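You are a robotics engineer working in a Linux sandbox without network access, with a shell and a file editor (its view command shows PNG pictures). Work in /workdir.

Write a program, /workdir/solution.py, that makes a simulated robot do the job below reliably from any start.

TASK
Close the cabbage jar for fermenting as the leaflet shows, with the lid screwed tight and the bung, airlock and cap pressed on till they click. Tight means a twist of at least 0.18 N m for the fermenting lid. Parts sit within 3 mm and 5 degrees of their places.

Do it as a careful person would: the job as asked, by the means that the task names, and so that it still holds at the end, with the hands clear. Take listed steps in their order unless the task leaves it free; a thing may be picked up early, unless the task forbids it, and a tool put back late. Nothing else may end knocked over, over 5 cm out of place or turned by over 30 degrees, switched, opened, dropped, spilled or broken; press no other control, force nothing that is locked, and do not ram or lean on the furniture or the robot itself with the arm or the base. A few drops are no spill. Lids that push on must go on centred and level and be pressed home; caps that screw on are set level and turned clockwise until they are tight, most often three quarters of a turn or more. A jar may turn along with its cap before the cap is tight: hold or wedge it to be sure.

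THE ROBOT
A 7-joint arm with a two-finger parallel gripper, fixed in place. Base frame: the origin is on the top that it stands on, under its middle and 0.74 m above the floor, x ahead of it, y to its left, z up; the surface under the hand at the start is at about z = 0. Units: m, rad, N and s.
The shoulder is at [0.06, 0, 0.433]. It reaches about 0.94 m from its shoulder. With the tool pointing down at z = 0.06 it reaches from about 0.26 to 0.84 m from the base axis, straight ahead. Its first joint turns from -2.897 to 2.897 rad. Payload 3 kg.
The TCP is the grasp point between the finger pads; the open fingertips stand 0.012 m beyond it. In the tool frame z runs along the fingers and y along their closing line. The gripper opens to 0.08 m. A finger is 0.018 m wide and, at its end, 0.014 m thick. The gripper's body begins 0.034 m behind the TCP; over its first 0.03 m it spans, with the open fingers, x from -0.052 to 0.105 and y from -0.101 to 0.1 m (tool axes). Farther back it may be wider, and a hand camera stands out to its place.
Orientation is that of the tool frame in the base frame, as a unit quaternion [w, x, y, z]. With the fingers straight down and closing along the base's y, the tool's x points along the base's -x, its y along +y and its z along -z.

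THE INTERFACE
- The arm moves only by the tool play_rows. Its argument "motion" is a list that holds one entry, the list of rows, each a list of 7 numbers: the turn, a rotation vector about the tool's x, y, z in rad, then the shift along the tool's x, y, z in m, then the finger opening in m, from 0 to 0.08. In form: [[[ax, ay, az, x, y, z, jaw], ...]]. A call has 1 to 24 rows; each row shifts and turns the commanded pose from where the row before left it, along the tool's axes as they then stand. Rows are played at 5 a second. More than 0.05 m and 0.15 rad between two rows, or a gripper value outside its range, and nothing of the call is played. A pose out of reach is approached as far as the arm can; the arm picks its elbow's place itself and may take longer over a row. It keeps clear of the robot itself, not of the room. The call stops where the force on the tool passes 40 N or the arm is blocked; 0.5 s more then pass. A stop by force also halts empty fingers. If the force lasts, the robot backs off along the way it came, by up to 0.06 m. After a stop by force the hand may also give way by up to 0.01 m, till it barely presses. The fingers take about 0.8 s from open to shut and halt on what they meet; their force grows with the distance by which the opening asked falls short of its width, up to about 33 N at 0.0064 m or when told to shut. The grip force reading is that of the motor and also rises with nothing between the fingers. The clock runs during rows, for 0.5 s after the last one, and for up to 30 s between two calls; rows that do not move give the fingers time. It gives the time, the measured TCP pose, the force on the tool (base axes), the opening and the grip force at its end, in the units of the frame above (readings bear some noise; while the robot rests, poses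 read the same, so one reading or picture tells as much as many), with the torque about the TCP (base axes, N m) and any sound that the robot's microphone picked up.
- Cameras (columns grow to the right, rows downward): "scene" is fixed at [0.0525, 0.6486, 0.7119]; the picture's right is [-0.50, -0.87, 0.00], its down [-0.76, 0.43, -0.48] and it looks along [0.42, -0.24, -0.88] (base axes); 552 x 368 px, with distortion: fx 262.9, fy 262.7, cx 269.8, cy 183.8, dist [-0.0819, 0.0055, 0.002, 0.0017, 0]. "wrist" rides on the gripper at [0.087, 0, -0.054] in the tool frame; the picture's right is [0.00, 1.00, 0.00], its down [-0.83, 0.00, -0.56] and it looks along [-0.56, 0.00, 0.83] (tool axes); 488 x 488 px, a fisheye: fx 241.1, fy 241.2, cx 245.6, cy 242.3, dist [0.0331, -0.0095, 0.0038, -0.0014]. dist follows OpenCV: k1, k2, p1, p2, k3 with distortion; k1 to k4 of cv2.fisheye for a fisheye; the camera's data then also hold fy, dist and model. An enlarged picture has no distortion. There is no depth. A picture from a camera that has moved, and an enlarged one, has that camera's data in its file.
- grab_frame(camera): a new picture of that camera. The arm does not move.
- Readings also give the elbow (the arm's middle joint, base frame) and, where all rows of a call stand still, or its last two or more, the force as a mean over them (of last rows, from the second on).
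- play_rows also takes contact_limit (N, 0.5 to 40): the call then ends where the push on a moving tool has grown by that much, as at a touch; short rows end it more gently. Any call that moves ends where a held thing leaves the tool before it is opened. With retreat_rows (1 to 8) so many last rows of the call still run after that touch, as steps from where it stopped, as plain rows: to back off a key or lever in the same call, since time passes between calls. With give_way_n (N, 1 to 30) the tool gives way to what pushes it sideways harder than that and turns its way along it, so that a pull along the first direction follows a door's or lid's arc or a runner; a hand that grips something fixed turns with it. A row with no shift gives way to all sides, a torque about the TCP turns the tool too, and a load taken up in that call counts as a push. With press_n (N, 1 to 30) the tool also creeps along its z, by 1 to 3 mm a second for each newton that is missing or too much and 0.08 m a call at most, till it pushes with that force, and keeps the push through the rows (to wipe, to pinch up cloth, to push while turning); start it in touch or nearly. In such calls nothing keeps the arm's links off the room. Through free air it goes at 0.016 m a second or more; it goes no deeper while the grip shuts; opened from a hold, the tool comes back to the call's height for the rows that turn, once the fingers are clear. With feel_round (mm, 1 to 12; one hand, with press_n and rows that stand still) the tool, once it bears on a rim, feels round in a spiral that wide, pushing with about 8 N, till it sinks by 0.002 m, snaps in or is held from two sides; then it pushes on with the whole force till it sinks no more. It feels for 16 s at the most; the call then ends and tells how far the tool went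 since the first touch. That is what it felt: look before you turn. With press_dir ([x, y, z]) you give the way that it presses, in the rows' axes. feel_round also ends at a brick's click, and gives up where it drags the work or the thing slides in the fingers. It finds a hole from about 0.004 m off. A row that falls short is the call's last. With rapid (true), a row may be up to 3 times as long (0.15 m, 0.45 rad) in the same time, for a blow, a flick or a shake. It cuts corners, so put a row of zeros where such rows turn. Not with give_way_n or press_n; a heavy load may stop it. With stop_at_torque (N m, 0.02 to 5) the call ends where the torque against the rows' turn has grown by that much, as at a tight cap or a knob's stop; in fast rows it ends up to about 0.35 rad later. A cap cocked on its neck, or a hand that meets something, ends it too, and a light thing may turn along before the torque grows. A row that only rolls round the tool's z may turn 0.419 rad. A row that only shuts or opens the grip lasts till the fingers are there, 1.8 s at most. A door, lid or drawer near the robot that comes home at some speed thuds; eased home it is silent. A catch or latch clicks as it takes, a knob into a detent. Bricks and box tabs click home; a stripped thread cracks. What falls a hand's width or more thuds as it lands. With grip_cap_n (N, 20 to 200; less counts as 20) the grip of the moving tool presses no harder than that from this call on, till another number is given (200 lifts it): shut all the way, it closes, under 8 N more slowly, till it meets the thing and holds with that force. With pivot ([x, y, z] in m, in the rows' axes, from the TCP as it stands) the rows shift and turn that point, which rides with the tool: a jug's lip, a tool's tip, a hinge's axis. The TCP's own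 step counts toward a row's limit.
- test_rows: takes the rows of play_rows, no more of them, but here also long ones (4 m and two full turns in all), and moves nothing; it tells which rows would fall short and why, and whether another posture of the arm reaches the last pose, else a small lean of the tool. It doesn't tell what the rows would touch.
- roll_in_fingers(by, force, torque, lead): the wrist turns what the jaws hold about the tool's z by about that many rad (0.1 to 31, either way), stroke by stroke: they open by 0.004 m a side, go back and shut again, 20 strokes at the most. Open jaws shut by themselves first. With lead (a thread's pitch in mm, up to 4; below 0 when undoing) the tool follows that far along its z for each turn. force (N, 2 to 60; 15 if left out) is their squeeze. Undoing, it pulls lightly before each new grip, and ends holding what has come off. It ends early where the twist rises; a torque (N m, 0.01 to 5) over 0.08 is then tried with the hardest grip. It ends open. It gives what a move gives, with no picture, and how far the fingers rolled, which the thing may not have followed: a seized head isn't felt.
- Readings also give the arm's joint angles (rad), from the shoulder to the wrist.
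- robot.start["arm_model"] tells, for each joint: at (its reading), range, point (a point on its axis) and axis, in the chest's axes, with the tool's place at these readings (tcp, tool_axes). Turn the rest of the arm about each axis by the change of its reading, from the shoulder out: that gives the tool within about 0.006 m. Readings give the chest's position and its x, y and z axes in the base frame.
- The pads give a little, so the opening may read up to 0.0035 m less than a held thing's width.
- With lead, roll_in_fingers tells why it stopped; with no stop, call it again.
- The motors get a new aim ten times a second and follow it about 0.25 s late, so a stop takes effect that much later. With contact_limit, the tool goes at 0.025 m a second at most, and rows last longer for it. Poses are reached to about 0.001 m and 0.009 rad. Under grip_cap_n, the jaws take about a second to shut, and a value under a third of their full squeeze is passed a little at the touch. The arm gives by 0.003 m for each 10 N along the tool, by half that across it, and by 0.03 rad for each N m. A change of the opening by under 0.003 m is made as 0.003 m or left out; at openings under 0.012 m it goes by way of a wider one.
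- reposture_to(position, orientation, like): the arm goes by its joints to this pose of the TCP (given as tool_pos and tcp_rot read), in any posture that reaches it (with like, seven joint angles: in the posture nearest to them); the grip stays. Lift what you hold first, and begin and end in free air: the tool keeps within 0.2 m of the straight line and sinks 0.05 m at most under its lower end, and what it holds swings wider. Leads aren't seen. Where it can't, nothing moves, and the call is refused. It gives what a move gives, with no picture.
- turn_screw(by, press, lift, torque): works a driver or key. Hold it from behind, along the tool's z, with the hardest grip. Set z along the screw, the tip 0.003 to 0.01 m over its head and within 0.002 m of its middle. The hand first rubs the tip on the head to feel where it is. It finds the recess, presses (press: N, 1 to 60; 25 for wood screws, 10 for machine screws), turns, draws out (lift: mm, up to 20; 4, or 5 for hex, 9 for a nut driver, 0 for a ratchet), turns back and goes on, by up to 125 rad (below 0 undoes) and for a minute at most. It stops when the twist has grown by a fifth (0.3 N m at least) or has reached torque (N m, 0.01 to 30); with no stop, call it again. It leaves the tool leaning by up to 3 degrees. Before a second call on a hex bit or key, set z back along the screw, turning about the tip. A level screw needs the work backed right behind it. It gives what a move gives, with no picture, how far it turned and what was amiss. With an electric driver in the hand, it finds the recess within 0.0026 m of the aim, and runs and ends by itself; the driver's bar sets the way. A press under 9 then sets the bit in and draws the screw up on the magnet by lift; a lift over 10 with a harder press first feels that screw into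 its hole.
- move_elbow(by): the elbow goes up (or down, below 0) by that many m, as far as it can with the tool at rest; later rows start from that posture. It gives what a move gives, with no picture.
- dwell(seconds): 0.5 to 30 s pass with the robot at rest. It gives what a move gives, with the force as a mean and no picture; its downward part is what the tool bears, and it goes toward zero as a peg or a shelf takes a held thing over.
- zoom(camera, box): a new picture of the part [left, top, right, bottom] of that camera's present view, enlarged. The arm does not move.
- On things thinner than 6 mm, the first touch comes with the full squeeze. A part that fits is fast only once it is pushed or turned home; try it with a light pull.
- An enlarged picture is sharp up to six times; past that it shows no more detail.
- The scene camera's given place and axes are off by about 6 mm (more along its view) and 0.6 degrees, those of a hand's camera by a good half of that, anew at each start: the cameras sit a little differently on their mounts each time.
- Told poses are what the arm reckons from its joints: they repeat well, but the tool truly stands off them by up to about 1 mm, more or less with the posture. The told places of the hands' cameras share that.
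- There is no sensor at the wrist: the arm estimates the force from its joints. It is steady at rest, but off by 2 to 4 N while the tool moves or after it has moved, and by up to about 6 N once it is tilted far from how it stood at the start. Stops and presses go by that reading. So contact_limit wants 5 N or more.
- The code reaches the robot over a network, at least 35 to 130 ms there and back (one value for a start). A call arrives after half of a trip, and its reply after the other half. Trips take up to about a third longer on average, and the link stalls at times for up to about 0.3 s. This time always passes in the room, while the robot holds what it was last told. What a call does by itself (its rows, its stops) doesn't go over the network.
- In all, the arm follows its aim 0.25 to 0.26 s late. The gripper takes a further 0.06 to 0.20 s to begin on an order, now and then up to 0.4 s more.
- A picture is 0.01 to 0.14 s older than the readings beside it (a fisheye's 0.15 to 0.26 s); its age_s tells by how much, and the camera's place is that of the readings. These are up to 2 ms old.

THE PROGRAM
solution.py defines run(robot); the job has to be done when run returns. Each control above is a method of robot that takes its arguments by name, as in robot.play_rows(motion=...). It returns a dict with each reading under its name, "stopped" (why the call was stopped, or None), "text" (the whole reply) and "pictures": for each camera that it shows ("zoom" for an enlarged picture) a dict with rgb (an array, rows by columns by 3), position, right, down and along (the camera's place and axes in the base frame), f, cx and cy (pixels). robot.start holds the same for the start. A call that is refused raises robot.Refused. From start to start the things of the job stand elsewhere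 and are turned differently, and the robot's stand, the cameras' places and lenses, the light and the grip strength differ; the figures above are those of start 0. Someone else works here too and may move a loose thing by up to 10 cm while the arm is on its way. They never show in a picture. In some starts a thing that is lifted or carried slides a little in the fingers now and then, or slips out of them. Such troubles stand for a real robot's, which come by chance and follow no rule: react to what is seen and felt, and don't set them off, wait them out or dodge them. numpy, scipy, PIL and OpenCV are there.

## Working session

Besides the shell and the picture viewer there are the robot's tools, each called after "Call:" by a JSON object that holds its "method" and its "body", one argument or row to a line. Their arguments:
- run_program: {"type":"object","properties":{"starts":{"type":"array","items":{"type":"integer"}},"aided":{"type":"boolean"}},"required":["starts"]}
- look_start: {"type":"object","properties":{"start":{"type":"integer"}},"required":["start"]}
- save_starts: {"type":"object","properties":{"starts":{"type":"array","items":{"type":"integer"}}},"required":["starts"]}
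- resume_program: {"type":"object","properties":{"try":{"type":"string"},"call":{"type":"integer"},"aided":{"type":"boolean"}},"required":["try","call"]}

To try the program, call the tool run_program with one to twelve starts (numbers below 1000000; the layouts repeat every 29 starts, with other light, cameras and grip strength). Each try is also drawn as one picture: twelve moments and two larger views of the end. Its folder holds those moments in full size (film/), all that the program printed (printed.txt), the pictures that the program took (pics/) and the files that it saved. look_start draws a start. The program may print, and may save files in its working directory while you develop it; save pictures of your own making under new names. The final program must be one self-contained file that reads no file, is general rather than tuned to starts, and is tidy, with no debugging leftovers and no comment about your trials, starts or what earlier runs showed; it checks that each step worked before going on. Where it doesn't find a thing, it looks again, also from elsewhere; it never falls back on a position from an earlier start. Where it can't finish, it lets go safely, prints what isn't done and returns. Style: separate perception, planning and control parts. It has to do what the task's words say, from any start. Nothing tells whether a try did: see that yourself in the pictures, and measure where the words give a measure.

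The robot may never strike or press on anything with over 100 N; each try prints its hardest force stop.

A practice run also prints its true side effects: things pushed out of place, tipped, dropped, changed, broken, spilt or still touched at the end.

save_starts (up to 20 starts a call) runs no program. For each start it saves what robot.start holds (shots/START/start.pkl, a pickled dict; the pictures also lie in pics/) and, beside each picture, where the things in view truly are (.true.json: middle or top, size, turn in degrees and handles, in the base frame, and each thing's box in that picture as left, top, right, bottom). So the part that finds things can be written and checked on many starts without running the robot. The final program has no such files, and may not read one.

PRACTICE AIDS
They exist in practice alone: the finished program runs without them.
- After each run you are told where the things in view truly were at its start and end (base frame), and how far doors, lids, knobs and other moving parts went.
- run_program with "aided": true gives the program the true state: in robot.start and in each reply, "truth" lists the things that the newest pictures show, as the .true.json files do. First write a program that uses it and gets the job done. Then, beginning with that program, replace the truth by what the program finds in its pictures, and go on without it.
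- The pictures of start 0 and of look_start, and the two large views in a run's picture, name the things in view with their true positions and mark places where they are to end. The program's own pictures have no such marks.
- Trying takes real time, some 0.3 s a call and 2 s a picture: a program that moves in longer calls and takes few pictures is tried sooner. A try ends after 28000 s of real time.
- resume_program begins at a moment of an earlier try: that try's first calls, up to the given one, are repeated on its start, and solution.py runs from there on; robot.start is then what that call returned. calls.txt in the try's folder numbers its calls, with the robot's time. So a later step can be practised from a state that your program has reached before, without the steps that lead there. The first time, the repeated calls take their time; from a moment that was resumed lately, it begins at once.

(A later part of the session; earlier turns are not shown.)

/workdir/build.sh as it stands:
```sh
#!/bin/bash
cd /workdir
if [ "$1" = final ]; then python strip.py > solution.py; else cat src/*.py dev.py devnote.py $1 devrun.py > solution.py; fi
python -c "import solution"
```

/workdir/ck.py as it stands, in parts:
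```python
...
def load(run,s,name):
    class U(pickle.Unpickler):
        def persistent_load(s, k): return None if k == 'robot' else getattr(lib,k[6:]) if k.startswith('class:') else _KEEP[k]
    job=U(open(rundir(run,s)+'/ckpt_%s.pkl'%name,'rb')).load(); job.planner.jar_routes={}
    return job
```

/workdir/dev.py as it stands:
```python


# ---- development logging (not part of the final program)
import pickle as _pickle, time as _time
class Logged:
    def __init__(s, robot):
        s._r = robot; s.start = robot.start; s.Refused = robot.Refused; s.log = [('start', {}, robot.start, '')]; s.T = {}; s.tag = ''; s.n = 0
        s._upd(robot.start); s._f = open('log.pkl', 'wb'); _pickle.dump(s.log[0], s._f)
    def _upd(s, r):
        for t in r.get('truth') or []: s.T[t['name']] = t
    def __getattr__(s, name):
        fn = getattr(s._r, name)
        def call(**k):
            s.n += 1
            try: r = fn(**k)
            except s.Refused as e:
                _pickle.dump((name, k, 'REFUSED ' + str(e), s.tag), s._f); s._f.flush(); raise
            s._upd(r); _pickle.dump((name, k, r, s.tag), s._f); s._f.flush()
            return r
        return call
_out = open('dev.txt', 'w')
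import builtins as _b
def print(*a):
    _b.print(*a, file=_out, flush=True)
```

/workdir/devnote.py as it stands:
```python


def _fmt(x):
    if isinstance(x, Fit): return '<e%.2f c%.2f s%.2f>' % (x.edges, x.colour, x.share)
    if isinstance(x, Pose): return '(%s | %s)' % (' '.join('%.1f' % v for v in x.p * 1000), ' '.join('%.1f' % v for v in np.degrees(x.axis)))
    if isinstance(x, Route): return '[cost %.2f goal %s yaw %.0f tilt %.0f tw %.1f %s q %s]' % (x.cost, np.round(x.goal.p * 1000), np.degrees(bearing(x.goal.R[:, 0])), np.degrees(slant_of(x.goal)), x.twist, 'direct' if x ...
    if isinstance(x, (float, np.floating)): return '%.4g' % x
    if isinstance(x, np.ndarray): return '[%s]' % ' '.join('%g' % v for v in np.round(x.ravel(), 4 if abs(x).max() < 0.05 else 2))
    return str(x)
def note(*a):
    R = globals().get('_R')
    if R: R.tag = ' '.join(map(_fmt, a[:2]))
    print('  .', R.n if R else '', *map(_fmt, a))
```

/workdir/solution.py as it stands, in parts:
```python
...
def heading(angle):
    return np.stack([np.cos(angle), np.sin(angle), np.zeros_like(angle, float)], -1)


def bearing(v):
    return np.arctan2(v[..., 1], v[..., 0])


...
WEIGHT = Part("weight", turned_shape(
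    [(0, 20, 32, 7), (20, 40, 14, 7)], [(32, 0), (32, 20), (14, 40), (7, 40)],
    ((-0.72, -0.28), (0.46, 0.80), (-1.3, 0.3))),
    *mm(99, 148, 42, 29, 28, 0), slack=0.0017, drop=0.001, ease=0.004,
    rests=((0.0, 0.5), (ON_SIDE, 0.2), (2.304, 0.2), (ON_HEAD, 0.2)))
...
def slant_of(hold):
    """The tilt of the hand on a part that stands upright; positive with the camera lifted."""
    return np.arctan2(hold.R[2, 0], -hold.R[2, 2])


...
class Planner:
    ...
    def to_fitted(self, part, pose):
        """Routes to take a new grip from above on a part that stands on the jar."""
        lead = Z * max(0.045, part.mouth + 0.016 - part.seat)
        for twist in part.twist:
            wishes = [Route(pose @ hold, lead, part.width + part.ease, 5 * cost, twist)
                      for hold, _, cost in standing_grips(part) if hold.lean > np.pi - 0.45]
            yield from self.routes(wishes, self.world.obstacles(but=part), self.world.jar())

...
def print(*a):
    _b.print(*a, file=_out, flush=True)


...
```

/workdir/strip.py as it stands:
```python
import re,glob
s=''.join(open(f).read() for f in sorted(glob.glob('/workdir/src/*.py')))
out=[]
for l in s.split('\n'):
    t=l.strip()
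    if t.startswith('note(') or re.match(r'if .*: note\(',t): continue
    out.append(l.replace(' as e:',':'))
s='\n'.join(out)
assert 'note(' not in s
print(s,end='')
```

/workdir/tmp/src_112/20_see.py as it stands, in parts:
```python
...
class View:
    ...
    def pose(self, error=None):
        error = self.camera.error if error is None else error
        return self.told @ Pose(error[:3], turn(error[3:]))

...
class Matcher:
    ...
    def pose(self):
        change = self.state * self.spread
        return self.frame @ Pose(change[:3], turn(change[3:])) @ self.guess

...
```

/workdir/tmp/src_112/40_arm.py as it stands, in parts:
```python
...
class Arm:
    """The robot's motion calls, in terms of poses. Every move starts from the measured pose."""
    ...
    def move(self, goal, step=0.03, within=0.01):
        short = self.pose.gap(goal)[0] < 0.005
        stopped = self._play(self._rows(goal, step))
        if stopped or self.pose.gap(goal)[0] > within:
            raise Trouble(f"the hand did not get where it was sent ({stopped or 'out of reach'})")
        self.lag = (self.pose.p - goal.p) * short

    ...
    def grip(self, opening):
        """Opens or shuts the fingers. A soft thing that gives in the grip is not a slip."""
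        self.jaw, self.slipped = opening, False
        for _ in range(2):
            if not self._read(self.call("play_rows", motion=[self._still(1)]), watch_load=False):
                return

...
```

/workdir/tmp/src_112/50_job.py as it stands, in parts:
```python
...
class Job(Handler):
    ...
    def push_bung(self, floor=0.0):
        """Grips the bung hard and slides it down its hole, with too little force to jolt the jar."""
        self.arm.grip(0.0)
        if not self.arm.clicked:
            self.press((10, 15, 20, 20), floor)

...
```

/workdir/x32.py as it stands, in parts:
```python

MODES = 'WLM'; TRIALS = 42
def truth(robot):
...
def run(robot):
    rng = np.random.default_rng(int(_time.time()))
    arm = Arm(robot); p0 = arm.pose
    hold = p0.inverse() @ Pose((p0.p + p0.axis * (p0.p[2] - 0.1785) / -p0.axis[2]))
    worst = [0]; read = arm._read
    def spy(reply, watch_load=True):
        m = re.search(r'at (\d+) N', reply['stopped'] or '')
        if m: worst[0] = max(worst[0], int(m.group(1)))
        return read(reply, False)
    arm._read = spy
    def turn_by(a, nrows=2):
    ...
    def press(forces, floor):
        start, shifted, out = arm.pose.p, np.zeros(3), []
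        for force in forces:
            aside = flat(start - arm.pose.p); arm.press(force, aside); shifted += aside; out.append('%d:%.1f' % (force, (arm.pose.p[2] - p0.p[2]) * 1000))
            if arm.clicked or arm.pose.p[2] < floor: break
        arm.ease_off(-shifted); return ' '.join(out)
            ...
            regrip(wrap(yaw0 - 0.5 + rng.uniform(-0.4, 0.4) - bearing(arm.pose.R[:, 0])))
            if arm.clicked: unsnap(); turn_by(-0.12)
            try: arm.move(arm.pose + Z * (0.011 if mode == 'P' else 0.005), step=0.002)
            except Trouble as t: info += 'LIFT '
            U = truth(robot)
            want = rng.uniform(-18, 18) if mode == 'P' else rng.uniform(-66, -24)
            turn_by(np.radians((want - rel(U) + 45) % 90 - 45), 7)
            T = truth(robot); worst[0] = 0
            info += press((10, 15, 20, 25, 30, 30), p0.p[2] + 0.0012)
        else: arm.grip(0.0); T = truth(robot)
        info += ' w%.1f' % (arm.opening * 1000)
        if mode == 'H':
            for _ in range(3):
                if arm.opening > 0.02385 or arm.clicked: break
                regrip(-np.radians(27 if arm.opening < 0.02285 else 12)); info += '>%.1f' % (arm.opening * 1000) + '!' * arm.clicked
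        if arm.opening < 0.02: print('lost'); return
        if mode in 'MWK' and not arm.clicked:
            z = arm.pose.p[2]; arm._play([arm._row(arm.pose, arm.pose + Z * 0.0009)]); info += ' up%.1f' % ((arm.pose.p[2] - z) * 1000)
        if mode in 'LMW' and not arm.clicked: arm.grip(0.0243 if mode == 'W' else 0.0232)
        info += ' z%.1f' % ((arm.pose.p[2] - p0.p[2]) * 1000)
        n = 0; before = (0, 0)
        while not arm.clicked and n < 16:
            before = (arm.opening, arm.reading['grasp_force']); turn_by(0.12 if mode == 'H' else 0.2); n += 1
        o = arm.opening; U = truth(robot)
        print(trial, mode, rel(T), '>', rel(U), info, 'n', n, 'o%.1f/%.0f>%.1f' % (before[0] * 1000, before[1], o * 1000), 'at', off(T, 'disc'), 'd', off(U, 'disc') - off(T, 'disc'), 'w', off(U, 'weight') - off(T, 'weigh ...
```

```bash
cd /workdir; cat ck.py; ./build.sh; cat > t96.py <<'E'
from ck import *
import solution as S, itertools, numpy as np
from solution import *
for run,start in ((98,136),(102,194),(100,1003),(102,200)):
    job=load(run,start,'seal'); w=job.world
    seat=w.seat(WEIGHT)
    print(run,start,w.holder.p.round(3),((w.fitted[WEIGHT].p-seat.p)*1000).round(1))
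    for a in (None,0,1,2):
        if a is not None: w.fitted[WEIGHT]=seat+0.002*heading(a*1.05)
        print('   ',a,[ '%.1f y%.0f t%.0f'%(r.cost,np.degrees(bearing(r.goal.R[:,0])),np.degrees(slant_of(r.goal))) for r in itertools.islice(job.planner.to_fitted(WEIGHT,w.fitted[WEIGHT]),5)])
E
python t96.py
```

```text
from dv import *
import pickle,lib
from lib import _fmt
_KEEP = {k: v for k, v in vars(lib).items() if isinstance(v, (Part, Shape))}
_KEEP.update({'STAND%d' % i: s for i, s in enumerate(STAND)})
def load(run,s,name):
    class U(pickle.Unpickler):
        def persistent_load(s, k): return None if k == 'robot' else getattr(lib,k[6:]) if k.startswith('class:') else _KEEP[k]
    job=U(open(rundir(run,s)+'/ckpt_%s.pkl'%name,'rb')).load(); job.planner.jar_routes={}
    return jobTraceback (most recent call last):
  File "/workdir/t96.py", line 7, in <module>
    print(run,start,w.holder.p.round(3),((w.fitted[WEIGHT].p-seat.p)*1000).round(1))
                                          ~~~~~~~~^^^^^^^^
KeyError: Part(name='weight', shape=Shape(solids=[<solution.Tube object at 0x7ff1a5e8c450>, <solution.Tube object at 0x7ff19cdf6120>], lines=[(array([[ 3.20000000e-02,  0.00000000e+00,  0.00000000e+00],
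       [ 3.18782303e-02,  2.78898377e-03,  0.00000000e+00],
       [ 3.15138481e-02,  5.55674169e-03,  0.00000000e+00],
       [ 3.09096264e-02,  8.28220944e-03,  0.00000000e+00],
       [ 3.00701639e-02,  1.09446446e-02,  0.00000000e+00],
       [ 2.90018492e-02,  1.35237844e-02,  0.00000000e+00],
       [ 2.77128129e-02,  1.60000000e-02,  0.00000000e+00],
       [ 2.62128654e-02,  1.83544460e-02,  0.00000000e+00],
       [ 2.45134222e-02,  2.05692035e-02,  0.00000000e+00],
       [ 2.26274170e-02,  2.26274170e-02,  0.00000000e+00],
       [ 2.05692035e-02,  2.45134222e-02,  0.00000000e+00],
       [ 1.83544460e-02,  2.62128654e-02,  0.00000000e+00],
       [ 1.60000000e-02,  2.77128129e-02,  0.00000000e+00],
       [ 1.35237844e-02,  2.90018492e-02,  0.00000000e+00],
       [ 1.09446446e-02,  3.00701639e-02,  0.00000000e+00],
       [ 8.28220944e-03,  3.09096264e-02,  0.00000000e+00],
       [ 5.55674169e-03,  3.15138481e-02,  0.00000000e+00],
       [ 2.78898377e-03,  3.18782303e-02,  0.00000000e+00],
       [ 1.95943488e-18,  3.20000000e-02,  0.00000000e+00],
       [-2.78898377e-03,  3.18782303e-02,  0.00000000e+00],
       [-5.55674169e-03,  3.15138481e-02,  0.00000000e+00],
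       [-8.28220944e-03,  3.09096264e-02,  0.00000000e+00],
       [-1.09446446e-02,  3.00701639e-02,  0.00000000e+00],
       [-1.35237844e-02,  2.90018492e-02,  0.00000000e+00],
       [-1.60000000e-02,  2.77128129e-02,  0.00000000e+00],
       [-1.83544460e-02,  2.62128654e-02,  0.00000000e+00],
       [-2.05692035e-02,  2.45134222e-02,  0.00000000e+00],
       [-2.26274170e-02,  2.26274170e-02,  0.00000000e+00],
       [-2.45134222e-02,  2.05692035e-02,  0.00000000e+00],
       [-2.62128654e-02,  1.83544460e-02,  0.00000000e+00],
       [-2.77128129e-02,  1.60000000e-02,  0.00000000e+00],
       [-2.90018492e-02,  1.35237844e-02,  0.00000000e+00],
       [-3.00701639e-02,  1.09446446e-02,  0.00000000e+00],
       [-3.09096264e-02,  8.28220944e-03,  0.00000000e+00],
       [-3.15138481e-02,  5.55674169e-03,  0.00000000e+00],
       [-3.18782303e-02,  2.78898377e-03,  0.00000000e+00],
       [-3.20000000e-02,  3.91886976e-18,  0.00000000e+00],
       [-3.18782303e-02, -2.78898377e-03,  0.00000000e+00],
       [-3.15138481e-02, -5.55674169e-03,  0.00000000e+00],
       [-3.09096264e-02, -8.28220944e-03,  0.00000000e+00],
       [-3.00701639e-02, -1.09446446e-02,  0.00000000e+00],
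       [-2.90018492e-02, -1.35237844e-02,  0.00000000e+00],
       [-2.77128129e-02, -1.60000000e-02,  0.00000000e+00],
       [-2.62128654e-02, -1.83544460e-02,  0.00000000e+00],
       [-2.45134222e-02, -2.05692035e-02,  0.00000000e+00],
       [-2.26274170e-02, -2.26274170e-02,  0.00000000e+00],
       [-2.05692035e-02, -2.45134222e-02,  0.00000000e+00],
       [-1.83544460e-02, -2.62128654e-02,  0.00000000e+00],
       [-1.60000000e-02, -2.77128129e-02,  0.00000000e+00],
       [-1.35237844e-02, -2.90018492e-02,  0.00000000e+00],
       [-1.09446446e-02, -3.00701639e-02,  0.00000000e+00],
       [-8.28220944e-03, -3.09096264e-02,  0.00000000e+00],
       [-5.55674169e-03, -3.15138481e-02,  0.00000000e+00],
       [-2.78898377e-03, -3.18782303e-02,  0.00000000e+00],
       [-5.87830464e-18, -3.20000000e-02,  0.00000000e+00],
       [ 2.78898377e-03, -3.18782303e-02,  0.00000000e+00],
       [ 5.55674169e-03, -3.15138481e-02,  0.00000000e+00],
       [ 8.28220944e-03, -3.09096264e-02,  0.00000000e+00],
       [ 1.09446446e-02, -3.00701639e-02,  0.00000000e+00],
       [ 1.35237844e-02, -2.90018492e-02,  0.00000000e+00],
       [ 1.60000000e-02, -2.77128129e-02,  0.00000000e+00],
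       [ 1.83544460e-02, -2.62128654e-02,  0.00000000e+00],
       [ 2.05692035e-02, -2.45134222e-02,  0.00000000e+00],
       [ 2.26274170e-02, -2.26274170e-02,  0.00000000e+00],
       [ 2.45134222e-02, -2.05692035e-02,  0.00000000e+00],
       [ 2.62128654e-02, -1.83544460e-02,  0.00000000e+00],
       [ 2.77128129e-02, -1.60000000e-02,  0.00000000e+00],
       [ 2.90018492e-02, -1.35237844e-02,  0.00000000e+00],
       [ 3.00701639e-02, -1.09446446e-02,  0.00000000e+00],
       [ 3.09096264e-02, -8.28220944e-03,  0.00000000e+00],
       [ 3.15138481e-02, -5.55674169e-03,  0.00000000e+00],
       [ 3.18782303e-02, -2.78898377e-03,  0.00000000e+00]]), array([[ 6.12323400e-17,  1.00000000e+00,  0.00000000e+00],
       [-8.71557427e-02,  9.96194698e-01,  0.00000000e+00],
       [-1.73648178e-01,  9.84807753e-01,  0.00000000e+00],
       [-2.58819045e-01,  9.65925826e-01,  0.00000000e+00],
       [-3.42020143e-01,  9.39692621e-01,  0.00000000e+00],
       [-4.22618262e-01,  9.06307787e-01,  0.00000000e+00],
       [-5.00000000e-01,  8.66025404e-01,  0.00000000e+00],
       [-5.73576436e-01,  8.19152044e-01,  0.00000000e+00],
       [-6.42787610e-01,  7.66044443e-01,  0.00000000e+00],
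       [-7.07106781e-01,  7.07106781e-01,  0.00000000e+00],
       [-7.66044443e-01,  6.42787610e-01,  0.00000000e+00],
       [-8.19152044e-01,  5.73576436e-01,  0.00000000e+00],
       [-8.66025404e-01,  5.00000000e-01,  0.00000000e+00],
       [-9.06307787e-01,  4.22618262e-01,  0.00000000e+00],
       [-9.39692621e-01,  3.42020143e-01,  0.00000000e+00],
       [-9.65925826e-01,  2.58819045e-01,  0.00000000e+00],
       [-9.84807753e-01,  1.73648178e-01,  0.00000000e+00],
       [-9.96194698e-01,  8.71557427e-02,  0.00000000e+00],
       [-1.00000000e+00,  1.22464680e-16,  0.00000000e+00],
       [-9.96194698e-01, -8.71557427e-02,  0.00000000e+00],
       [-9.84807753e-01, -1.73648178e-01,  0.00000000e+00],
       [-9.65925826e-01, -2.58819045e-01,  0.00000000e+00],
       [-9.39692621e-01, -3.42020143e-01,  0.00000000e+00],
       [-9.06307787e-01, -4.22618262e-01,  0.00000000e+00],
       [-8.66025404e-01, -5.00000000e-01,  0.00000000e+00],
       [-8.19152044e-01, -5.73576436e-01,  0.00000000e+00],
       [-7.66044443e-01, -6.42787610e-01,  0.00000000e+00],
       [-7.07106781e-01, -7.07106781e-01,  0.00000000e+00],
       [-6.42787610e-01, -7.66044443e-01,  0.00000000e+00],
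       [-5.73576436e-01, -8.19152044e-01,  0.00000000e+00],
       [-5.00000000e-01, -8.66025404e-01,  0.00000000e+00],
       [-4.22618262e-01, -9.06307787e-01,  0.00000000e+00],
       [-3.42020143e-01, -9.39692621e-01,  0.00000000e+00],
       [-2.58819045e-01, -9.65925826e-01,  0.00000000e+00],
       [-1.73648178e-01, -9.84807753e-01,  0.00000000e+00],
       [-8.71557427e-02, -9.96194698e-01,  0.00000000e+00],
       [-1.83697020e-16, -1.00000000e+00,  0.00000000e+00],
       [ 8.71557427e-02, -9.96194698e-01,  0.00000000e+00],
       [ 1.73648178e-01, -9.84807753e-01,  0.00000000e+00],
       [ 2.58819045e-01, -9.65925826e-01,  0.00000000e+00],
       [ 3.42020143e-01, -9.39692621e-01,  0.00000000e+00],
       [ 4.22618262e-01, -9.06307787e-01,  0.00000000e+00],
       [ 5.00000000e-01, -8.66025404e-01,  0.00000000e+00],
       [ 5.73576436e-01, -8.19152044e-01,  0.00000000e+00],
       [ 6.42787610e-01, -7.66044443e-01,  0.00000000e+00],
       [ 7.07106781e-01, -7.07106781e-01,  0.00000000e+00],
       [ 7.66044443e-01, -6.42787610e-01,  0.00000000e+00],
       [ 8.19152044e-01, -5.73576436e-01,  0.00000000e+00],
       [ 8.66025404e-01, -5.00000000e-01,  0.00000000e+00],
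       [ 9.06307787e-01, -4.22618262e-01,  0.00000000e+00],
       [ 9.39692621e-01, -3.42020143e-01,  0.00000000e+00],
       [ 9.65925826e-01, -2.58819045e-01,  0.00000000e+00],
       [ 9.84807753e-01, -1.73648178e-01,  0.00000000e+00],
       [ 9.96194698e-01, -8.71557427e-02,  0.00000000e+00],
       [ 1.00000000e+00, -2.44929360e-16,  0.00000000e+00],
       [ 9.96194698e-01,  8.71557427e-02,  0.00000000e+00],
       [ 9.84807753e-01,  1.73648178e-01,  0.00000000e+00],
       [ 9.65925826e-01,  2.58819045e-01,  0.00000000e+00],
       [ 9.39692621e-01,  3.42020143e-01,  0.00000000e+00],
       [ 9.06307787e-01,  4.22618262e-01,  0.00000000e+00],
       [ 8.66025404e-01,  5.00000000e-01,  0.00000000e+00],
       [ 8.19152044e-01,  5.73576436e-01,  0.00000000e+00],
       [ 7.66044443e-01,  6.42787610e-01,  0.00000000e+00],
       [ 7.07106781e-01,  7.07106781e-01,  0.00000000e+00],
       [ 6.42787610e-01,  7.66044443e-01,  0.00000000e+00],
       [ 5.73576436e-01,  8.19152044e-01,  0.00000000e+00],
       [ 5.00000000e-01,  8.66025404e-01,  0.00000000e+00],
       [ 4.22618262e-01,  9.06307787e-01,  0.00000000e+00],
       [ 3.42020143e-01,  9.39692621e-01,  0.00000000e+00],
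       [ 2.58819045e-01,  9.65925826e-01,  0.00000000e+00],
       [ 1.73648178e-01,  9.84807753e-01,  0.00000000e+00],
       [ 8.71557427e-02,  9.96194698e-01,  0.00000000e+00]])), (array([[ 3.20000000e-02,  0.00000000e+00,  2.00000000e-02],
       [ 3.18782303e-02,  2.78898377e-03,  2.00000000e-02],
       [ 3.15138481e-02,  5.55674169e-03,  2.00000000e-02],
       [ 3.09096264e-02,  8.28220944e-03,  2.00000000e-02],
       [ 3.00701639e-02,  1.09446446e-02,  2.00000000e-02],
       [ 2.90018492e-02,  1.35237844e-02,  2.00000000e-02],
       [ 2.77128129e-02,  1.60000000e-02,  2.00000000e-02],
       [ 2.62128654e-02,  1.83544460e-02,  2.00000000e-02],
       [ 2.45134222e-02,  2.05692035e-02,  2.00000000e-02],
       [ 2.26274170e-02,  2.26274170e-02,  2.00000000e-02],
       [ 2.05692035e-02,  2.45134222e-02,  2.00000000e-02],
       [ 1.83544460e-02,  2.62128654e-02,  2.00000000e-02],
       [ 1.60000000e-02,  2.77128129e-02,  2.00000000e-02],
       [ 1.35237844e-02,  2.90018492e-02,  2.00000000e-02],
       [ 1.09446446e-02,  3.00701639e-02,  2.00000000e-02],
       [ 8.28220944e-03,  3.09096264e-02,  2.00000000e-02],
       [ 5.55674169e-03,  3.15138481e-02,  2.00000000e-02],
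       [ 2.78898377e-03,  3.18782303e-02,  2.00000000e-02],
       [ 1.95943488e-18,  3.20000000e-02,  2.00000000e-02],
       [-2.78898377e-03,  3.18782303e-02,  2.00000000e-02],
       [-5.55674169e-03,  3.15138481e-02,  2.00000000e-02],
       [-8.28220944e-03,  3.09096264e-02,  2.00000000e-02],
       [-1.09446446e-02,  3.00701639e-02,  2.00000000e-02],
       [-1.35237844e-02,  2.90018492e-02,  2.00000000e-02],
       [-1.60000000e-02,  2.77128129e-02,  2.00000000e-02],
       [-1.83544460e-02,  2.62128654e-02,  2.00000000e-02],
       [-2.05692035e-02,  2.45134222e-02,  2.00000000e-02],
       [-2.26274170e-02,  2.26274170e-02,  2.00000000e-02],
       [-2.45134222e-02,  2.05692035e-02,  2.00000000e-02],
       [-2.62128654e-02,  1.83544460e-02,  2.00000000e-02],
       [-2.77128129e-02,  1.60000000e-02,  2.00000000e-02],
       [-2.90018492e-02,  1.35237844e-02,  2.00000000e-02],
       [-3.00701639e-02,  1.09446446e-02,  2.00000000e-02],
       [-3.09096264e-02,  8.28220944e-03,  2.00000000e-02],
       [-3.15138481e-02,  5.55674169e-03,  2.00000000e-02],
       [-3.18782303e-02,  2.78898377e-03,  2.00000000e-02],
       [-3.20000000e-02,  3.91886976e-18,  2.00000000e-02],
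       [-3.18782303e-02, -2.78898377e-03,  2.00000000e-02],
       [-3.15138481e-02, -5.55674169e-03,  2.00000000e-02],
       [-3.09096264e-02, -8.28220944e-03,  2.00000000e-02],
       [-3.00701639e-02, -1.09446446e-02,  2.00000000e-02],
       [-2.90018492e-02, -1.35237844e-02,  2.00000000e-02],
       [-2.77128129e-02, -1.60000000e-02,  2.00000000e-02],
       [-2.62128654e-02, -1.83544460e-02,  2.00000000e-02],
       [-2.45134222e-02, -2.05692035e-02,  2.00000000e-02],
       [-2.26274170e-02, -2.26274170e-02,  2.00000000e-02],
       [-2.05692035e-02, -2.45134222e-02,  2.00000000e-02],
       [-1.83544460e-02, -2.62128654e-02,  2.00000000e-02],
       [-1.60000000e-02, -2.77128129e-02,  2.00000000e-02],
       [-1.35237844e-02, -2.90018492e-02,  2.00000000e-02],
       [-1.09446446e-02, -3.00701639e-02,  2.00000000e-02],
       [-8.28220944e-03, -3.09096264e-02,  2.00000000e-02],
       [-5.55674169e-03, -3.15138481e-02,  2.00000000e-02],
       [-2.78898377e-03, -3.18782303e-02,  2.00000000e-02],
       [-5.87830464e-18, -3.20000000e-02,  2.00000000e-02],
       [ 2.78898377e-03, -3.18782303e-02,  2.00000000e-02],
       [ 5.55674169e-03, -3.15138481e-02,  2.00000000e-02],
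       [ 8.28220944e-03, -3.09096264e-02,  2.00000000e-02],
       [ 1.09446446e-02, -3.00701639e-02,  2.00000000e-02],
       [ 1.35237844e-02, -2.90018492e-02,  2.00000000e-02],
       [ 1.60000000e-02, -2.77128129e-02,  2.00000000e-02],
       [ 1.83544460e-02, -2.62128654e-02,  2.00000000e-02],
       [ 2.05692035e-02, -2.45134222e-02,  2.00000000e-02],
       [ 2.26274170e-02, -2.26274170e-02,  2.00000000e-02],
       [ 2.45134222e-02, -2.05692035e-02,  2.00000000e-02],
       [ 2.62128654e-02, -1.83544460e-02,  2.00000000e-02],
       [ 2.77128129e-02, -1.60000000e-02,  2.00000000e-02],
       [ 2.90018492e-02, -1.35237844e-02,  2.00000000e-02],
       [ 3.00701639e-02, -1.09446446e-02,  2.00000000e-02],
       [ 3.09096264e-02, -8.28220944e-03,  2.00000000e-02],
       [ 3.15138481e-02, -5.55674169e-03,  2.00000000e-02],
       [ 3.18782303e-02, -2.78898377e-03,  2.00000000e-02]]), array([[ 6.12323400e-17,  1.00000000e+00,  0.00000000e+00],
       [-8.71557427e-02,  9.96194698e-01,  0.00000000e+00],
       [-1.73648178e-01,  9.84807753e-01,  0.00000000e+00],
       [-2.58819045e-01,  9.65925826e-01,  0.00000000e+00],
       [-3.42020143e-01,  9.39692621e-01,  0.00000000e+00],
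       [-4.22618262e-01,  9.06307787e-01,  0.00000000e+00],
       [-5.00000000e-01,  8.66025404e-01,  0.00000000e+00],
       [-5.73576436e-01,  8.19152044e-01,  0.00000000e+00],
       [-6.42787610e-01,  7.66044443e-01,  0.00000000e+00],
       [-7.07106781e-01,  7.07106781e-01,  0.00000000e+00],
       [-7.66044443e-01,  6.42787610e-01,  0.00000000e+00],
       [-8.19152044e-01,  5.73576436e-01,  0.00000000e+00],
       [-8.66025404e-01,  5.00000000e-01,  0.00000000e+00],
       [-9.06307787e-01,  4.22618262e-01,  0.00000000e+00],
       [-9.39692621e-01,  3.42020143e-01,  0.00000000e+00],
       [-9.65925826e-01,  2.58819045e-01,  0.00000000e+00],
       [-9.84807753e-01,  1.73648178e-01,  0.00000000e+00],
       [-9.96194698e-01,  8.71557427e-02,  0.00000000e+00],
       [-1.00000000e+00,  1.22464680e-16,  0.00000000e+00],
       [-9.96194698e-01, -8.71557427e-02,  0.00000000e+00],
       [-9.84807753e-01, -1.73648178e-01,  0.00000000e+00],
       [-9.65925826e-01, -2.58819045e-01,  0.00000000e+00],
       [-9.39692621e-01, -3.42020143e-01,  0.00000000e+00],
       [-9.06307787e-01, -4.22618262e-01,  0.00000000e+00],
       [-8.66025404e-01, -5.00000000e-01,  0.00000000e+00],
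       [-8.19152044e-01, -5.73576436e-01,  0.00000000e+00],
       [-7.66044443e-01, -6.42787610e-01,  0.00000000e+00],
       [-7.07106781e-01, -7.07106781e-01,  0.00000000e+00],
       [-6.42787610e-01, -7.66044443e-01,  0.00000000e+00],
       [-5.73576436e-01, -8.19152044e-01,  0.00000000e+00],
       [-5.00000000e-01, -8.66025404e-01,  0.00000000e+00],
       [-4.22618262e-01, -9.06307787e-01,  0.00000000e+00],
       [-3.42020143e-01, -9.39692621e-01,  0.00000000e+00],
       [-2.58819045e-01, -9.65925826e-01,  0.00000000e+00],
       [-1.73648178e-01, -9.84807753e-01,  0.00000000e+00],
       [-8.71557427e-02, -9.96194698e-01,  0.00000000e+00],
       [-1.83697020e-16, -1.00000000e+00,  0.00000000e+00],
       [ 8.71557427e-02, -9.96194698e-01,  0.00000000e+00],
       [ 1.73648178e-01, -9.84807753e-01,  0.00000000e+00],
       [ 2.58819045e-01, -9.65925826e-01,  0.00000000e+00],
       [ 3.42020143e-01, -9.39692621e-01,  0.00000000e+00],
       [ 4.22618262e-01, -9.06307787e-01,  0.00000000e+00],
       [ 5.00000000e-01, -8.66025404e-01,  0.00000000e+00],
       [ 5.73576436e-01, -8.19152044e-01,  0.00000000e+00],
       [ 6.42787610e-01, -7.66044443e-01,  0.00000000e+00],
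       [ 7.07106781e-01, -7.07106781e-01,  0.00000000e+00],
       [ 7.66044443e-01, -6.42787610e-01,  0.00000000e+00],
       [ 8.19152044e-01, -5.73576436e-01,  0.00000000e+00],
       [ 8.66025404e-01, -5.00000000e-01,  0.00000000e+00],
       [ 9.06307787e-01, -4.22618262e-01,  0.00000000e+00],
       [ 9.39692621e-01, -3.42020143e-01,  0.00000000e+00],
       [ 9.65925826e-01, -2.58819045e-01,  0.00000000e+00],
       [ 9.84807753e-01, -1.73648178e-01,  0.00000000e+00],
       [ 9.96194698e-01, -8.71557427e-02,  0.00000000e+00],
       [ 1.00000000e+00, -2.44929360e-16,  0.00000000e+00],
       [ 9.96194698e-01,  8.71557427e-02,  0.00000000e+00],
       [ 9.84807753e-01,  1.73648178e-01,  0.00000000e+00],
       [ 9.65925826e-01,  2.58819045e-01,  0.00000000e+00],
       [ 9.39692621e-01,  3.42020143e-01,  0.00000000e+00],
       [ 9.06307787e-01,  4.22618262e-01,  0.00000000e+00],
       [ 8.66025404e-01,  5.00000000e-01,  0.00000000e+00],
       [ 8.19152044e-01,  5.73576436e-01,  0.00000000e+00],
       [ 7.66044443e-01,  6.42787610e-01,  0.00000000e+00],
       [ 7.07106781e-01,  7.07106781e-01,  0.00000000e+00],
       [ 6.42787610e-01,  7.66044443e-01,  0.00000000e+00],
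       [ 5.73576436e-01,  8.19152044e-01,  0.00000000e+00],
       [ 5.00000000e-01,  8.66025404e-01,  0.00000000e+00],
       [ 4.22618262e-01,  9.06307787e-01,  0.00000000e+00],
       [ 3.42020143e-01,  9.39692621e-01,  0.00000000e+00],
       [ 2.58819045e-01,  9.65925826e-01,  0.00000000e+00],
       [ 1.73648178e-01,  9.84807753e-01,  0.00000000e+00],
       [ 8.71557427e-02,  9.96194698e-01,  0.00000000e+00]])), (array([[ 0.014     ,  0.        ,  0.04      ],
       [ 0.01377501,  0.0024998 ,  0.04      ],
       [ 0.01310729,  0.00491925,  0.04      ],
       [ 0.01201828,  0.00718059,  0.04      ],
       [ 0.010543  ,  0.00921114,  0.04      ],
       [ 0.00872886,  0.01094564,  0.04      ],
       [ 0.00663416,  0.01232834,  0.04      ],
       [ 0.00432624,  0.01331479,  0.04      ],
       [ 0.00187927,  0.0138733 ,  0.04      ],
       [-0.00062811,  0.0139859 ,  0.04      ],
       [-0.00311529,  0.01364899,  0.04      ],
       [-0.00550235,  0.01287339,  0.04      ],
       [-0.00771256,  0.01168403,  0.04      ],
       [-0.00967488,  0.01011913,  0.04      ],
       [-0.01132624,  0.00822899,  0.04      ],
       [-0.01261356,  0.00607437,  0.04      ],
       [-0.01349548,  0.00372452,  0.04      ],
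       [-0.01394364,  0.00125495,  0.04      ],
       [-0.01394364, -0.00125495,  0.04      ],
       [-0.01349548, -0.00372452,  0.04      ],
       [-0.01261356, -0.00607437,  0.04      ],
       [-0.01132624, -0.00822899,  0.04      ],
       [-0.00967488, -0.01011913,  0.04      ],
       [-0.00771256, -0.01168403,  0.04      ],
       [-0.00550235, -0.01287339,  0.04      ],
       [-0.00311529, -0.01364899,  0.04      ],
       [-0.00062811, -0.0139859 ,  0.04      ],
       [ 0.00187927, -0.0138733 ,  0.04      ],
       [ 0.00432624, -0.01331479,  0.04      ],
       [ 0.00663416, -0.01232834,  0.04      ],
       [ 0.00872886, -0.01094564,  0.04      ],
       [ 0.010543  , -0.00921114,  0.04      ],
       [ 0.01201828, -0.00718059,  0.04      ],
       [ 0.01310729, -0.00491925,  0.04      ],
       [ 0.01377501, -0.0024998 ,  0.04      ]]), array([[ 6.12323400e-17,  1.00000000e+00,  0.00000000e+00],
       [-1.78556895e-01,  9.83929589e-01,  0.00000000e+00],
       [-3.51374824e-01,  9.36234871e-01,  0.00000000e+00],
       [-5.12899277e-01,  8.58448794e-01,  0.00000000e+00],
       [-6.57938726e-01,  7.53071466e-01,  0.00000000e+00],
       [-7.81831482e-01,  6.23489802e-01,  0.00000000e+00],
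       [-8.80595532e-01,  4.73868662e-01,  0.00000000e+00],
       [-9.51056516e-01,  3.09016994e-01,  0.00000000e+00],
       [-9.90949762e-01,  1.34233266e-01,  0.00000000e+00],
       [-9.98993067e-01, -4.48648304e-02,  0.00000000e+00],
       [-9.74927912e-01, -2.22520934e-01,  0.00000000e+00],
       [-9.19527773e-01, -3.93025032e-01,  0.00000000e+00],
       [-8.34573254e-01, -5.50896981e-01,  0.00000000e+00],
       [-7.22794864e-01, -6.91062649e-01,  0.00000000e+00],
       [-5.87785252e-01, -8.09016994e-01,  0.00000000e+00],
       [-4.33883739e-01, -9.00968868e-01,  0.00000000e+00],
       [-2.66036846e-01, -9.63962861e-01,  0.00000000e+00],
       [-8.96393089e-02, -9.95974294e-01,  0.00000000e+00],
       [ 8.96393089e-02, -9.95974294e-01,  0.00000000e+00],
       [ 2.66036846e-01, -9.63962861e-01,  0.00000000e+00],
       [ 4.33883739e-01, -9.00968868e-01,  0.00000000e+00],
       [ 5.87785252e-01, -8.09016994e-01,  0.00000000e+00],
       [ 7.22794864e-01, -6.91062649e-01,  0.00000000e+00],
       [ 8.34573254e-01, -5.50896981e-01,  0.00000000e+00],
       [ 9.19527773e-01, -3.93025032e-01,  0.00000000e+00],
       [ 9.74927912e-01, -2.22520934e-01,  0.00000000e+00],
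       [ 9.98993067e-01, -4.48648304e-02,  0.00000000e+00],
       [ 9.90949762e-01,  1.34233266e-01,  0.00000000e+00],
       [ 9.51056516e-01,  3.09016994e-01,  0.00000000e+00],
       [ 8.80595532e-01,  4.73868662e-01,  0.00000000e+00],
       [ 7.81831482e-01,  6.23489802e-01,  0.00000000e+00],
       [ 6.57938726e-01,  7.53071466e-01,  0.00000000e+00],
       [ 5.12899277e-01,  8.58448794e-01,  0.00000000e+00],
       [ 3.51374824e-01,  9.36234871e-01,  0.00000000e+00],
       [ 1.78556895e-01,  9.83929589e-01,  0.00000000e+00]])), (array([[ 7.00000000e-03,  0.00000000e+00,  4.00000000e-02],
       [ 6.76148078e-03,  1.81173332e-03,  4.00000000e-02],
       [ 6.06217783e-03,  3.50000000e-03,  4.00000000e-02],
       [ 4.94974747e-03,  4.94974747e-03,  4.00000000e-02],
       [ 3.50000000e-03,  6.06217783e-03,  4.00000000e-02],
       [ 1.81173332e-03,  6.76148078e-03,  4.00000000e-02],
       [ 4.28626380e-19,  7.00000000e-03,  4.00000000e-02],
       [-1.81173332e-03,  6.76148078e-03,  4.00000000e-02],
       [-3.50000000e-03,  6.06217783e-03,  4.00000000e-02],
       [-4.94974747e-03,  4.94974747e-03,  4.00000000e-02],
       [-6.06217783e-03,  3.50000000e-03,  4.00000000e-02],
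       [-6.76148078e-03,  1.81173332e-03,  4.00000000e-02],
       [-7.00000000e-03,  8.57252759e-19,  4.00000000e-02],
       [-6.76148078e-03, -1.81173332e-03,  4.00000000e-02],
       [-6.06217783e-03, -3.50000000e-03,  4.00000000e-02],
       [-4.94974747e-03, -4.94974747e-03,  4.00000000e-02],
       [-3.50000000e-03, -6.06217783e-03,  4.00000000e-02],
       [-1.81173332e-03, -6.76148078e-03,  4.00000000e-02],
       [-1.28587914e-18, -7.00000000e-03,  4.00000000e-02],
       [ 1.81173332e-03, -6.76148078e-03,  4.00000000e-02],
       [ 3.50000000e-03, -6.06217783e-03,  4.00000000e-02],
       [ 4.94974747e-03, -4.94974747e-03,  4.00000000e-02],
       [ 6.06217783e-03, -3.50000000e-03,  4.00000000e-02],
       [ 6.76148078e-03, -1.81173332e-03,  4.00000000e-02]]), array([[ 6.12323400e-17,  1.00000000e+00,  0.00000000e+00],
       [-2.58819045e-01,  9.65925826e-01,  0.00000000e+00],
       [-5.00000000e-01,  8.66025404e-01,  0.00000000e+00],
       [-7.07106781e-01,  7.07106781e-01,  0.00000000e+00],
       [-8.66025404e-01,  5.00000000e-01,  0.00000000e+00],
       [-9.65925826e-01,  2.58819045e-01,  0.00000000e+00],
       [-1.00000000e+00,  1.22464680e-16,  0.00000000e+00],
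       [-9.65925826e-01, -2.58819045e-01,  0.00000000e+00],
       [-8.66025404e-01, -5.00000000e-01,  0.00000000e+00],
       [-7.07106781e-01, -7.07106781e-01,  0.00000000e+00],
       [-5.00000000e-01, -8.66025404e-01,  0.00000000e+00],
       [-2.58819045e-01, -9.65925826e-01,  0.00000000e+00],
       [-1.83697020e-16, -1.00000000e+00,  0.00000000e+00],
       [ 2.58819045e-01, -9.65925826e-01,  0.00000000e+00],
       [ 5.00000000e-01, -8.66025404e-01,  0.00000000e+00],
       [ 7.07106781e-01, -7.07106781e-01,  0.00000000e+00],
       [ 8.66025404e-01, -5.00000000e-01,  0.00000000e+00],
       [ 9.65925826e-01, -2.58819045e-01,  0.00000000e+00],
       [ 1.00000000e+00, -2.44929360e-16,  0.00000000e+00],
       [ 9.65925826e-01,  2.58819045e-01,  0.00000000e+00],
       [ 8.66025404e-01,  5.00000000e-01,  0.00000000e+00],
       [ 7.07106781e-01,  7.07106781e-01,  0.00000000e+00],
       [ 5.00000000e-01,  8.66025404e-01,  0.00000000e+00],
       [ 2.58819045e-01,  9.65925826e-01,  0.00000000e+00]]))], colour=((-0.72, -0.28), (0.46, 0.8), (-1.3, 0.3))), seat=np.float64(0.099), mouth=np.float64(0.148), grip=np.float64(0.042), floor=np.float64(0.029), width=np.float64(0.028), squeeze=np.float64(0.0), offset=0.0, play=0.003, slack=0.0017, drop=0.001, ease=0.004, skirt=0.0, fall=0.012, base=None, slant=0.0, twist=(0.0,), rests=((0.0, 0.5), (1.5707963267948966, 0.2), (2.304, 0.2), (3.141592653589793, 0.2)))
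```

```bash
cd /workdir; sed -i '/^import solution as S/d; s/^from solution import \*/import itertools/' t96.py; python t96.py 2>&1 | cut -c1-200 | head -30
```

```text
98 136 [ 0.293 -0.067 -0.   ] [-1.1 -1.2  0. ]
    None ['9.0 y165 t12', '9.0 y-15 t-12', '9.0 y165 t12', '9.0 y-15 t-12', '9.1 y165 t12']
    0 ['8.1 y-30 t-11', '8.3 y-30 t-11', '8.4 y-30 t-11', '8.4 y-30 t-11', '8.5 y165 t11']
    1 ['8.4 y-30 t-11', '8.6 y-30 t-11', '8.7 y-30 t-11', '8.7 y-30 t-11', '8.8 y165 t11']
    2 []
102 194 [ 0.293 -0.066  0.   ] [-0.2  1.9  0. ]
    None ['7.0 y-15 t-12', '7.0 y165 t12', '7.1 y-15 t-12', '7.1 y165 t12', '7.2 y-15 t-12']
    0 ['6.2 y-30 t-11', '6.4 y-30 t-11', '6.5 y-30 t-11', '6.5 y-30 t-11', '6.5 y-15 t-11']
    1 ['6.8 y-15 t-11', '6.8 y165 t11', '7.0 y-15 t-11', '7.0 y165 t11', '7.0 y-15 t-11']
    2 []
100 1003 [0.51  0.095 0.   ] [-0.5 -0.5  0. ]
    None ['0.4 y-120 t-0', '0.4 y-105 t-0', '0.4 y-135 t-0', '0.4 y-90 t-0', '0.4 y-150 t-0']
    0 ['0.4 y105 t0', '0.4 y120 t0', '0.4 y0 t0', '0.4 y135 t0', '0.4 y-15 t0']
    1 ['0.4 y105 t0', '0.4 y120 t0', '0.4 y0 t0', '0.4 y135 t0', '0.4 y-15 t0']
    2 ['0.4 y105 t0', '0.4 y120 t0', '0.4 y0 t0', '0.4 y135 t0', '0.4 y-15 t0']
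102 200 [ 0.364  0.003 -0.   ] [-0.1  0.2  0. ]
    None ['0.9 y90 t0', '0.9 y0 t-0', '0.9 y105 t0', '0.9 y-15 t-0', '0.9 y120 t0']
    0 ['0.7 y15 t0', '0.7 y0 t0', '0.7 y75 t0', '0.7 y-15 t0', '0.7 y90 t0']
    1 ['0.9 y90 t0', '0.9 y0 t0', '0.9 y105 t0', '0.9 y-15 t0', '0.9 y120 t0']
    2 ['1.0 y0 t-6', '1.0 y180 t6', '1.0 y15 t-6', '1.0 y-165 t6', '1.0 y-15 t-6']
```

```bash
cd /workdir; cat > x33.py <<'E'

def tell(robot, tag, arm):
    r = robot.grab_frame(camera="wrist"); r2 = robot.grab_frame(camera="scene")
    T = {t['name'].split()[-1]: t for t in (r.get('truth') or []) + (r2.get('truth') or [])}
    print(tag, *['%s(%.0f %.0f %.0f t%s)' % (n, *(np.array(T[n]['centre']) * 1000), T[n].get('tilt')) for n in ('jar', 'disc', 'weight') if n in T], (arm.pose.p * 1000).round(1), 'o%.1f' % (arm.opening * 1000), arm.reading['wrist_force'])
def run(robot):
    arm = Arm(robot); arm.jaw = 0.0
    tell(robot, 'held', arm)
    arm.grip(0.032); tell(robot, 'open', arm)
    here = arm.pose
    arm.move(here + 0.064 * Z, step=0.015); tell(robot, 'up', arm)
E
./build.sh x33.py
```

```text
(no output)
```

Call:
{"method": "resume_program", "body": {
  "try": "102_start194",
  "call": 132,
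  "aided": true
}}

```text
start 194: the program ran to its end; ended at 247 s after 8 calls; force stops 0; side effects: none; picture: runs/113_start194/film.png
truly, at the start (base frame, m): follower disc middle [0.654, 0.151, 0.025], turned -137.0 degrees; stoneware weight middle [0.221, 0.058, 0.02], turned 19.0 degrees; rim seal middle [0.433, -0.024, 0.006], turned -118.0 degrees; airlock bell middle [0.216, -0.186, 0.016], turned -117.0 degrees; fermenting lid middle [0.415, 0.154, 0.021], turned 142.0 degrees; rubber bung middle [0.194, -0.132, 0.011], turned -143.0 degrees; airlock middle [0.254, -0.223, 0.017], turned -131.0 degrees; airlock cap middle [-0.055, -0.216, 0.008], turned -129.0 degrees; leaflet middle [0.556, -0.196, 0.133], turned -146.0 degrees; cabbage jar middle [0.293, -0.067, 0.079], turned -135.0 degrees
truly, at the end (base frame, m): follower disc middle [0.294, -0.067, 0.119], turned 12.0 degrees; stoneware weight middle [0.294, -0.066, 0.119], turned -18.0 degrees; rim seal middle [0.433, -0.024, 0.006], turned -118.0 degrees; airlock bell middle [0.216, -0.186, 0.016], turned -117.0 degrees; fermenting lid middle [0.415, 0.154, 0.021], turned 142.0 degrees; rubber bung middle [0.194, -0.132, 0.011], turned -143.0 degrees; airlock middle [0.254, -0.223, 0.017], turned -131.0 degrees; airlock cap middle [-0.055, -0.216, 0.008], turned -129.0 degrees; cabbage jar middle [0.293, -0.067, 0.079], turned -135.0 degrees; leaflet middle [0.556, -0.196, 0.133], turned -146.0 degrees; drying block middle [0.049, -0.29, 0.011], turned -135.0 degrees
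held jar(293 -67 79 t0) disc(294 -67 120 t0) weight(294 -66 120 t0) [293.9 -66.2 143.9] o27.6 [-2.4, -2.3, -0.
open jar(293 -67 79 t0) disc(294 -67 119 t0) weight(294 -66 119 t0) [294.  -67.3 143.8] o31.6 [-2.7, -1.8, 0.4
up jar(293 -67 79 t0) disc(294 -67 119 t0) weight(294 -66 119 t0) [293.4 -66.4 208.2] o31.6 [-1.9, -1.4, -2.6]
```

```bash
cd /workdir; python - <<'E'
s=open('x32.py').read()
s=s.replace("MODES = 'WLM'; TRIALS = 42","MODES = 'W'; TRIALS = 30")
s=s.replace("        if mode in 'LMW' and not arm.clicked: arm.grip(0.0243 if mode == 'W' else 0.0232)","        if mode == 'W' and not arm.clicked: arm.grip(0.029); info += '!' * arm.clicked\n        if mode in 'LMW' and not arm.clicked: arm.grip(0.0243 if mode == 'W' else 0.0232); info += ' c%.1f/%.0f' % (arm.opening * 1000, arm.reading['grasp_force']) + '!' * arm.clicked")
s=s.replace("arm = Arm(robot); p0 = arm.pose","arm = Arm(robot); p0 = arm.pose + -0.0012 * Z")
s=s.replace("press((10, 15, 20, 25, 30, 30)","press((10, 15, 20, 20)")
open('x32.py','w').write(s)
E
./build.sh x32.py
```

```text
(no output)
```

Call:
{"method": "resume_program", "body": {
  "try": "102_start194",
  "call": 339,
  "aided": true
}}

```text
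start 194: the program ran to its end; ended at 1762 s after 1237 calls; force stops 1, the hardest at 40 N; side effects: kr bung is still touched; picture: runs/114_start194/film.png
truly, at the start (base frame, m): follower disc middle [0.654, 0.151, 0.025], turned -137.0 degrees; stoneware weight middle [0.221, 0.058, 0.02], turned 19.0 degrees; rim seal middle [0.433, -0.024, 0.006], turned -118.0 degrees; airlock bell middle [0.216, -0.186, 0.016], turned -117.0 degrees; fermenting lid middle [0.415, 0.154, 0.021], turned 142.0 degrees; rubber bung middle [0.194, -0.132, 0.011], turned -143.0 degrees; airlock middle [0.254, -0.223, 0.017], turned -131.0 degrees; airlock cap middle [-0.055, -0.216, 0.008], turned -129.0 degrees; leaflet middle [0.556, -0.196, 0.133], turned -146.0 degrees; cabbage jar middle [0.293, -0.067, 0.079], turned -135.0 degrees
truly, at the end (base frame, m): follower disc middle [0.292, -0.064, 0.119], turned 17.0 degrees; stoneware weight middle [0.292, -0.063, 0.119], turned -14.0 degrees; airlock bell middle [0.216, -0.186, 0.016], turned -117.0 degrees; fermenting lid middle [0.293, -0.067, 0.151], turned -43.0 degrees; rubber bung middle [0.293, -0.062, 0.182], turned -2.0 degrees; airlock middle [0.254, -0.223, 0.017], turned -131.0 degrees; airlock cap middle [-0.055, -0.216, 0.008], turned -129.0 degrees; cabbage jar middle [0.293, -0.067, 0.079], turned -131.0 degrees; leaflet middle [0.556, -0.196, 0.133], turned -146.0 degrees; drying block middle [0.049, -0.29, 0.011], turned -135.0 degrees
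24 W 24 > -3 10:-1.1 w24.6 up0.3 c24.9/22 z-0.6 n 16 o24.4/27>24.4 at [-4 -3] d [0 0] w [0 0] lid 87
25 W -30 > -27 10:-0.4 w26.5 up0.7 c26.2/9 z1.1 n 16 o26.0/10>26.0 at [-4 -3] d [0 1] w [-1  1] lid 88
26 W -43 > -36 10:5.0 15:2.1 20:1.4 20:0.9 w26.2 up0.9 c26.6/10 z2.0 n 16 o26.6/10>26.6 at [-5 -3] d [0 0] w [
27 W -2 > 6 10:4.8 15:1.7 20:1.0 w24.5 up1.0 c24.2/25 z1.7 n 16 o23.7/24>23.7 at [-5 -3] d [-1  0] w [0 0] lid
28 W -8 > -38 10:3.7 15:-1.1 w20.9 up0.1 c23.9/0 z-1.2 n 16 o24.9/3>24.8 at [-6 -3] d [1 0] w [1 0] lid 88
29 W -38 > 41 10:5.5 15:5.5 20:5.5 20:5.5 w24.4 up0.0 c24.5/1 z5.5 n 16 o23.9/25>23.9 at [-1  2] d [0 1] w [0
```

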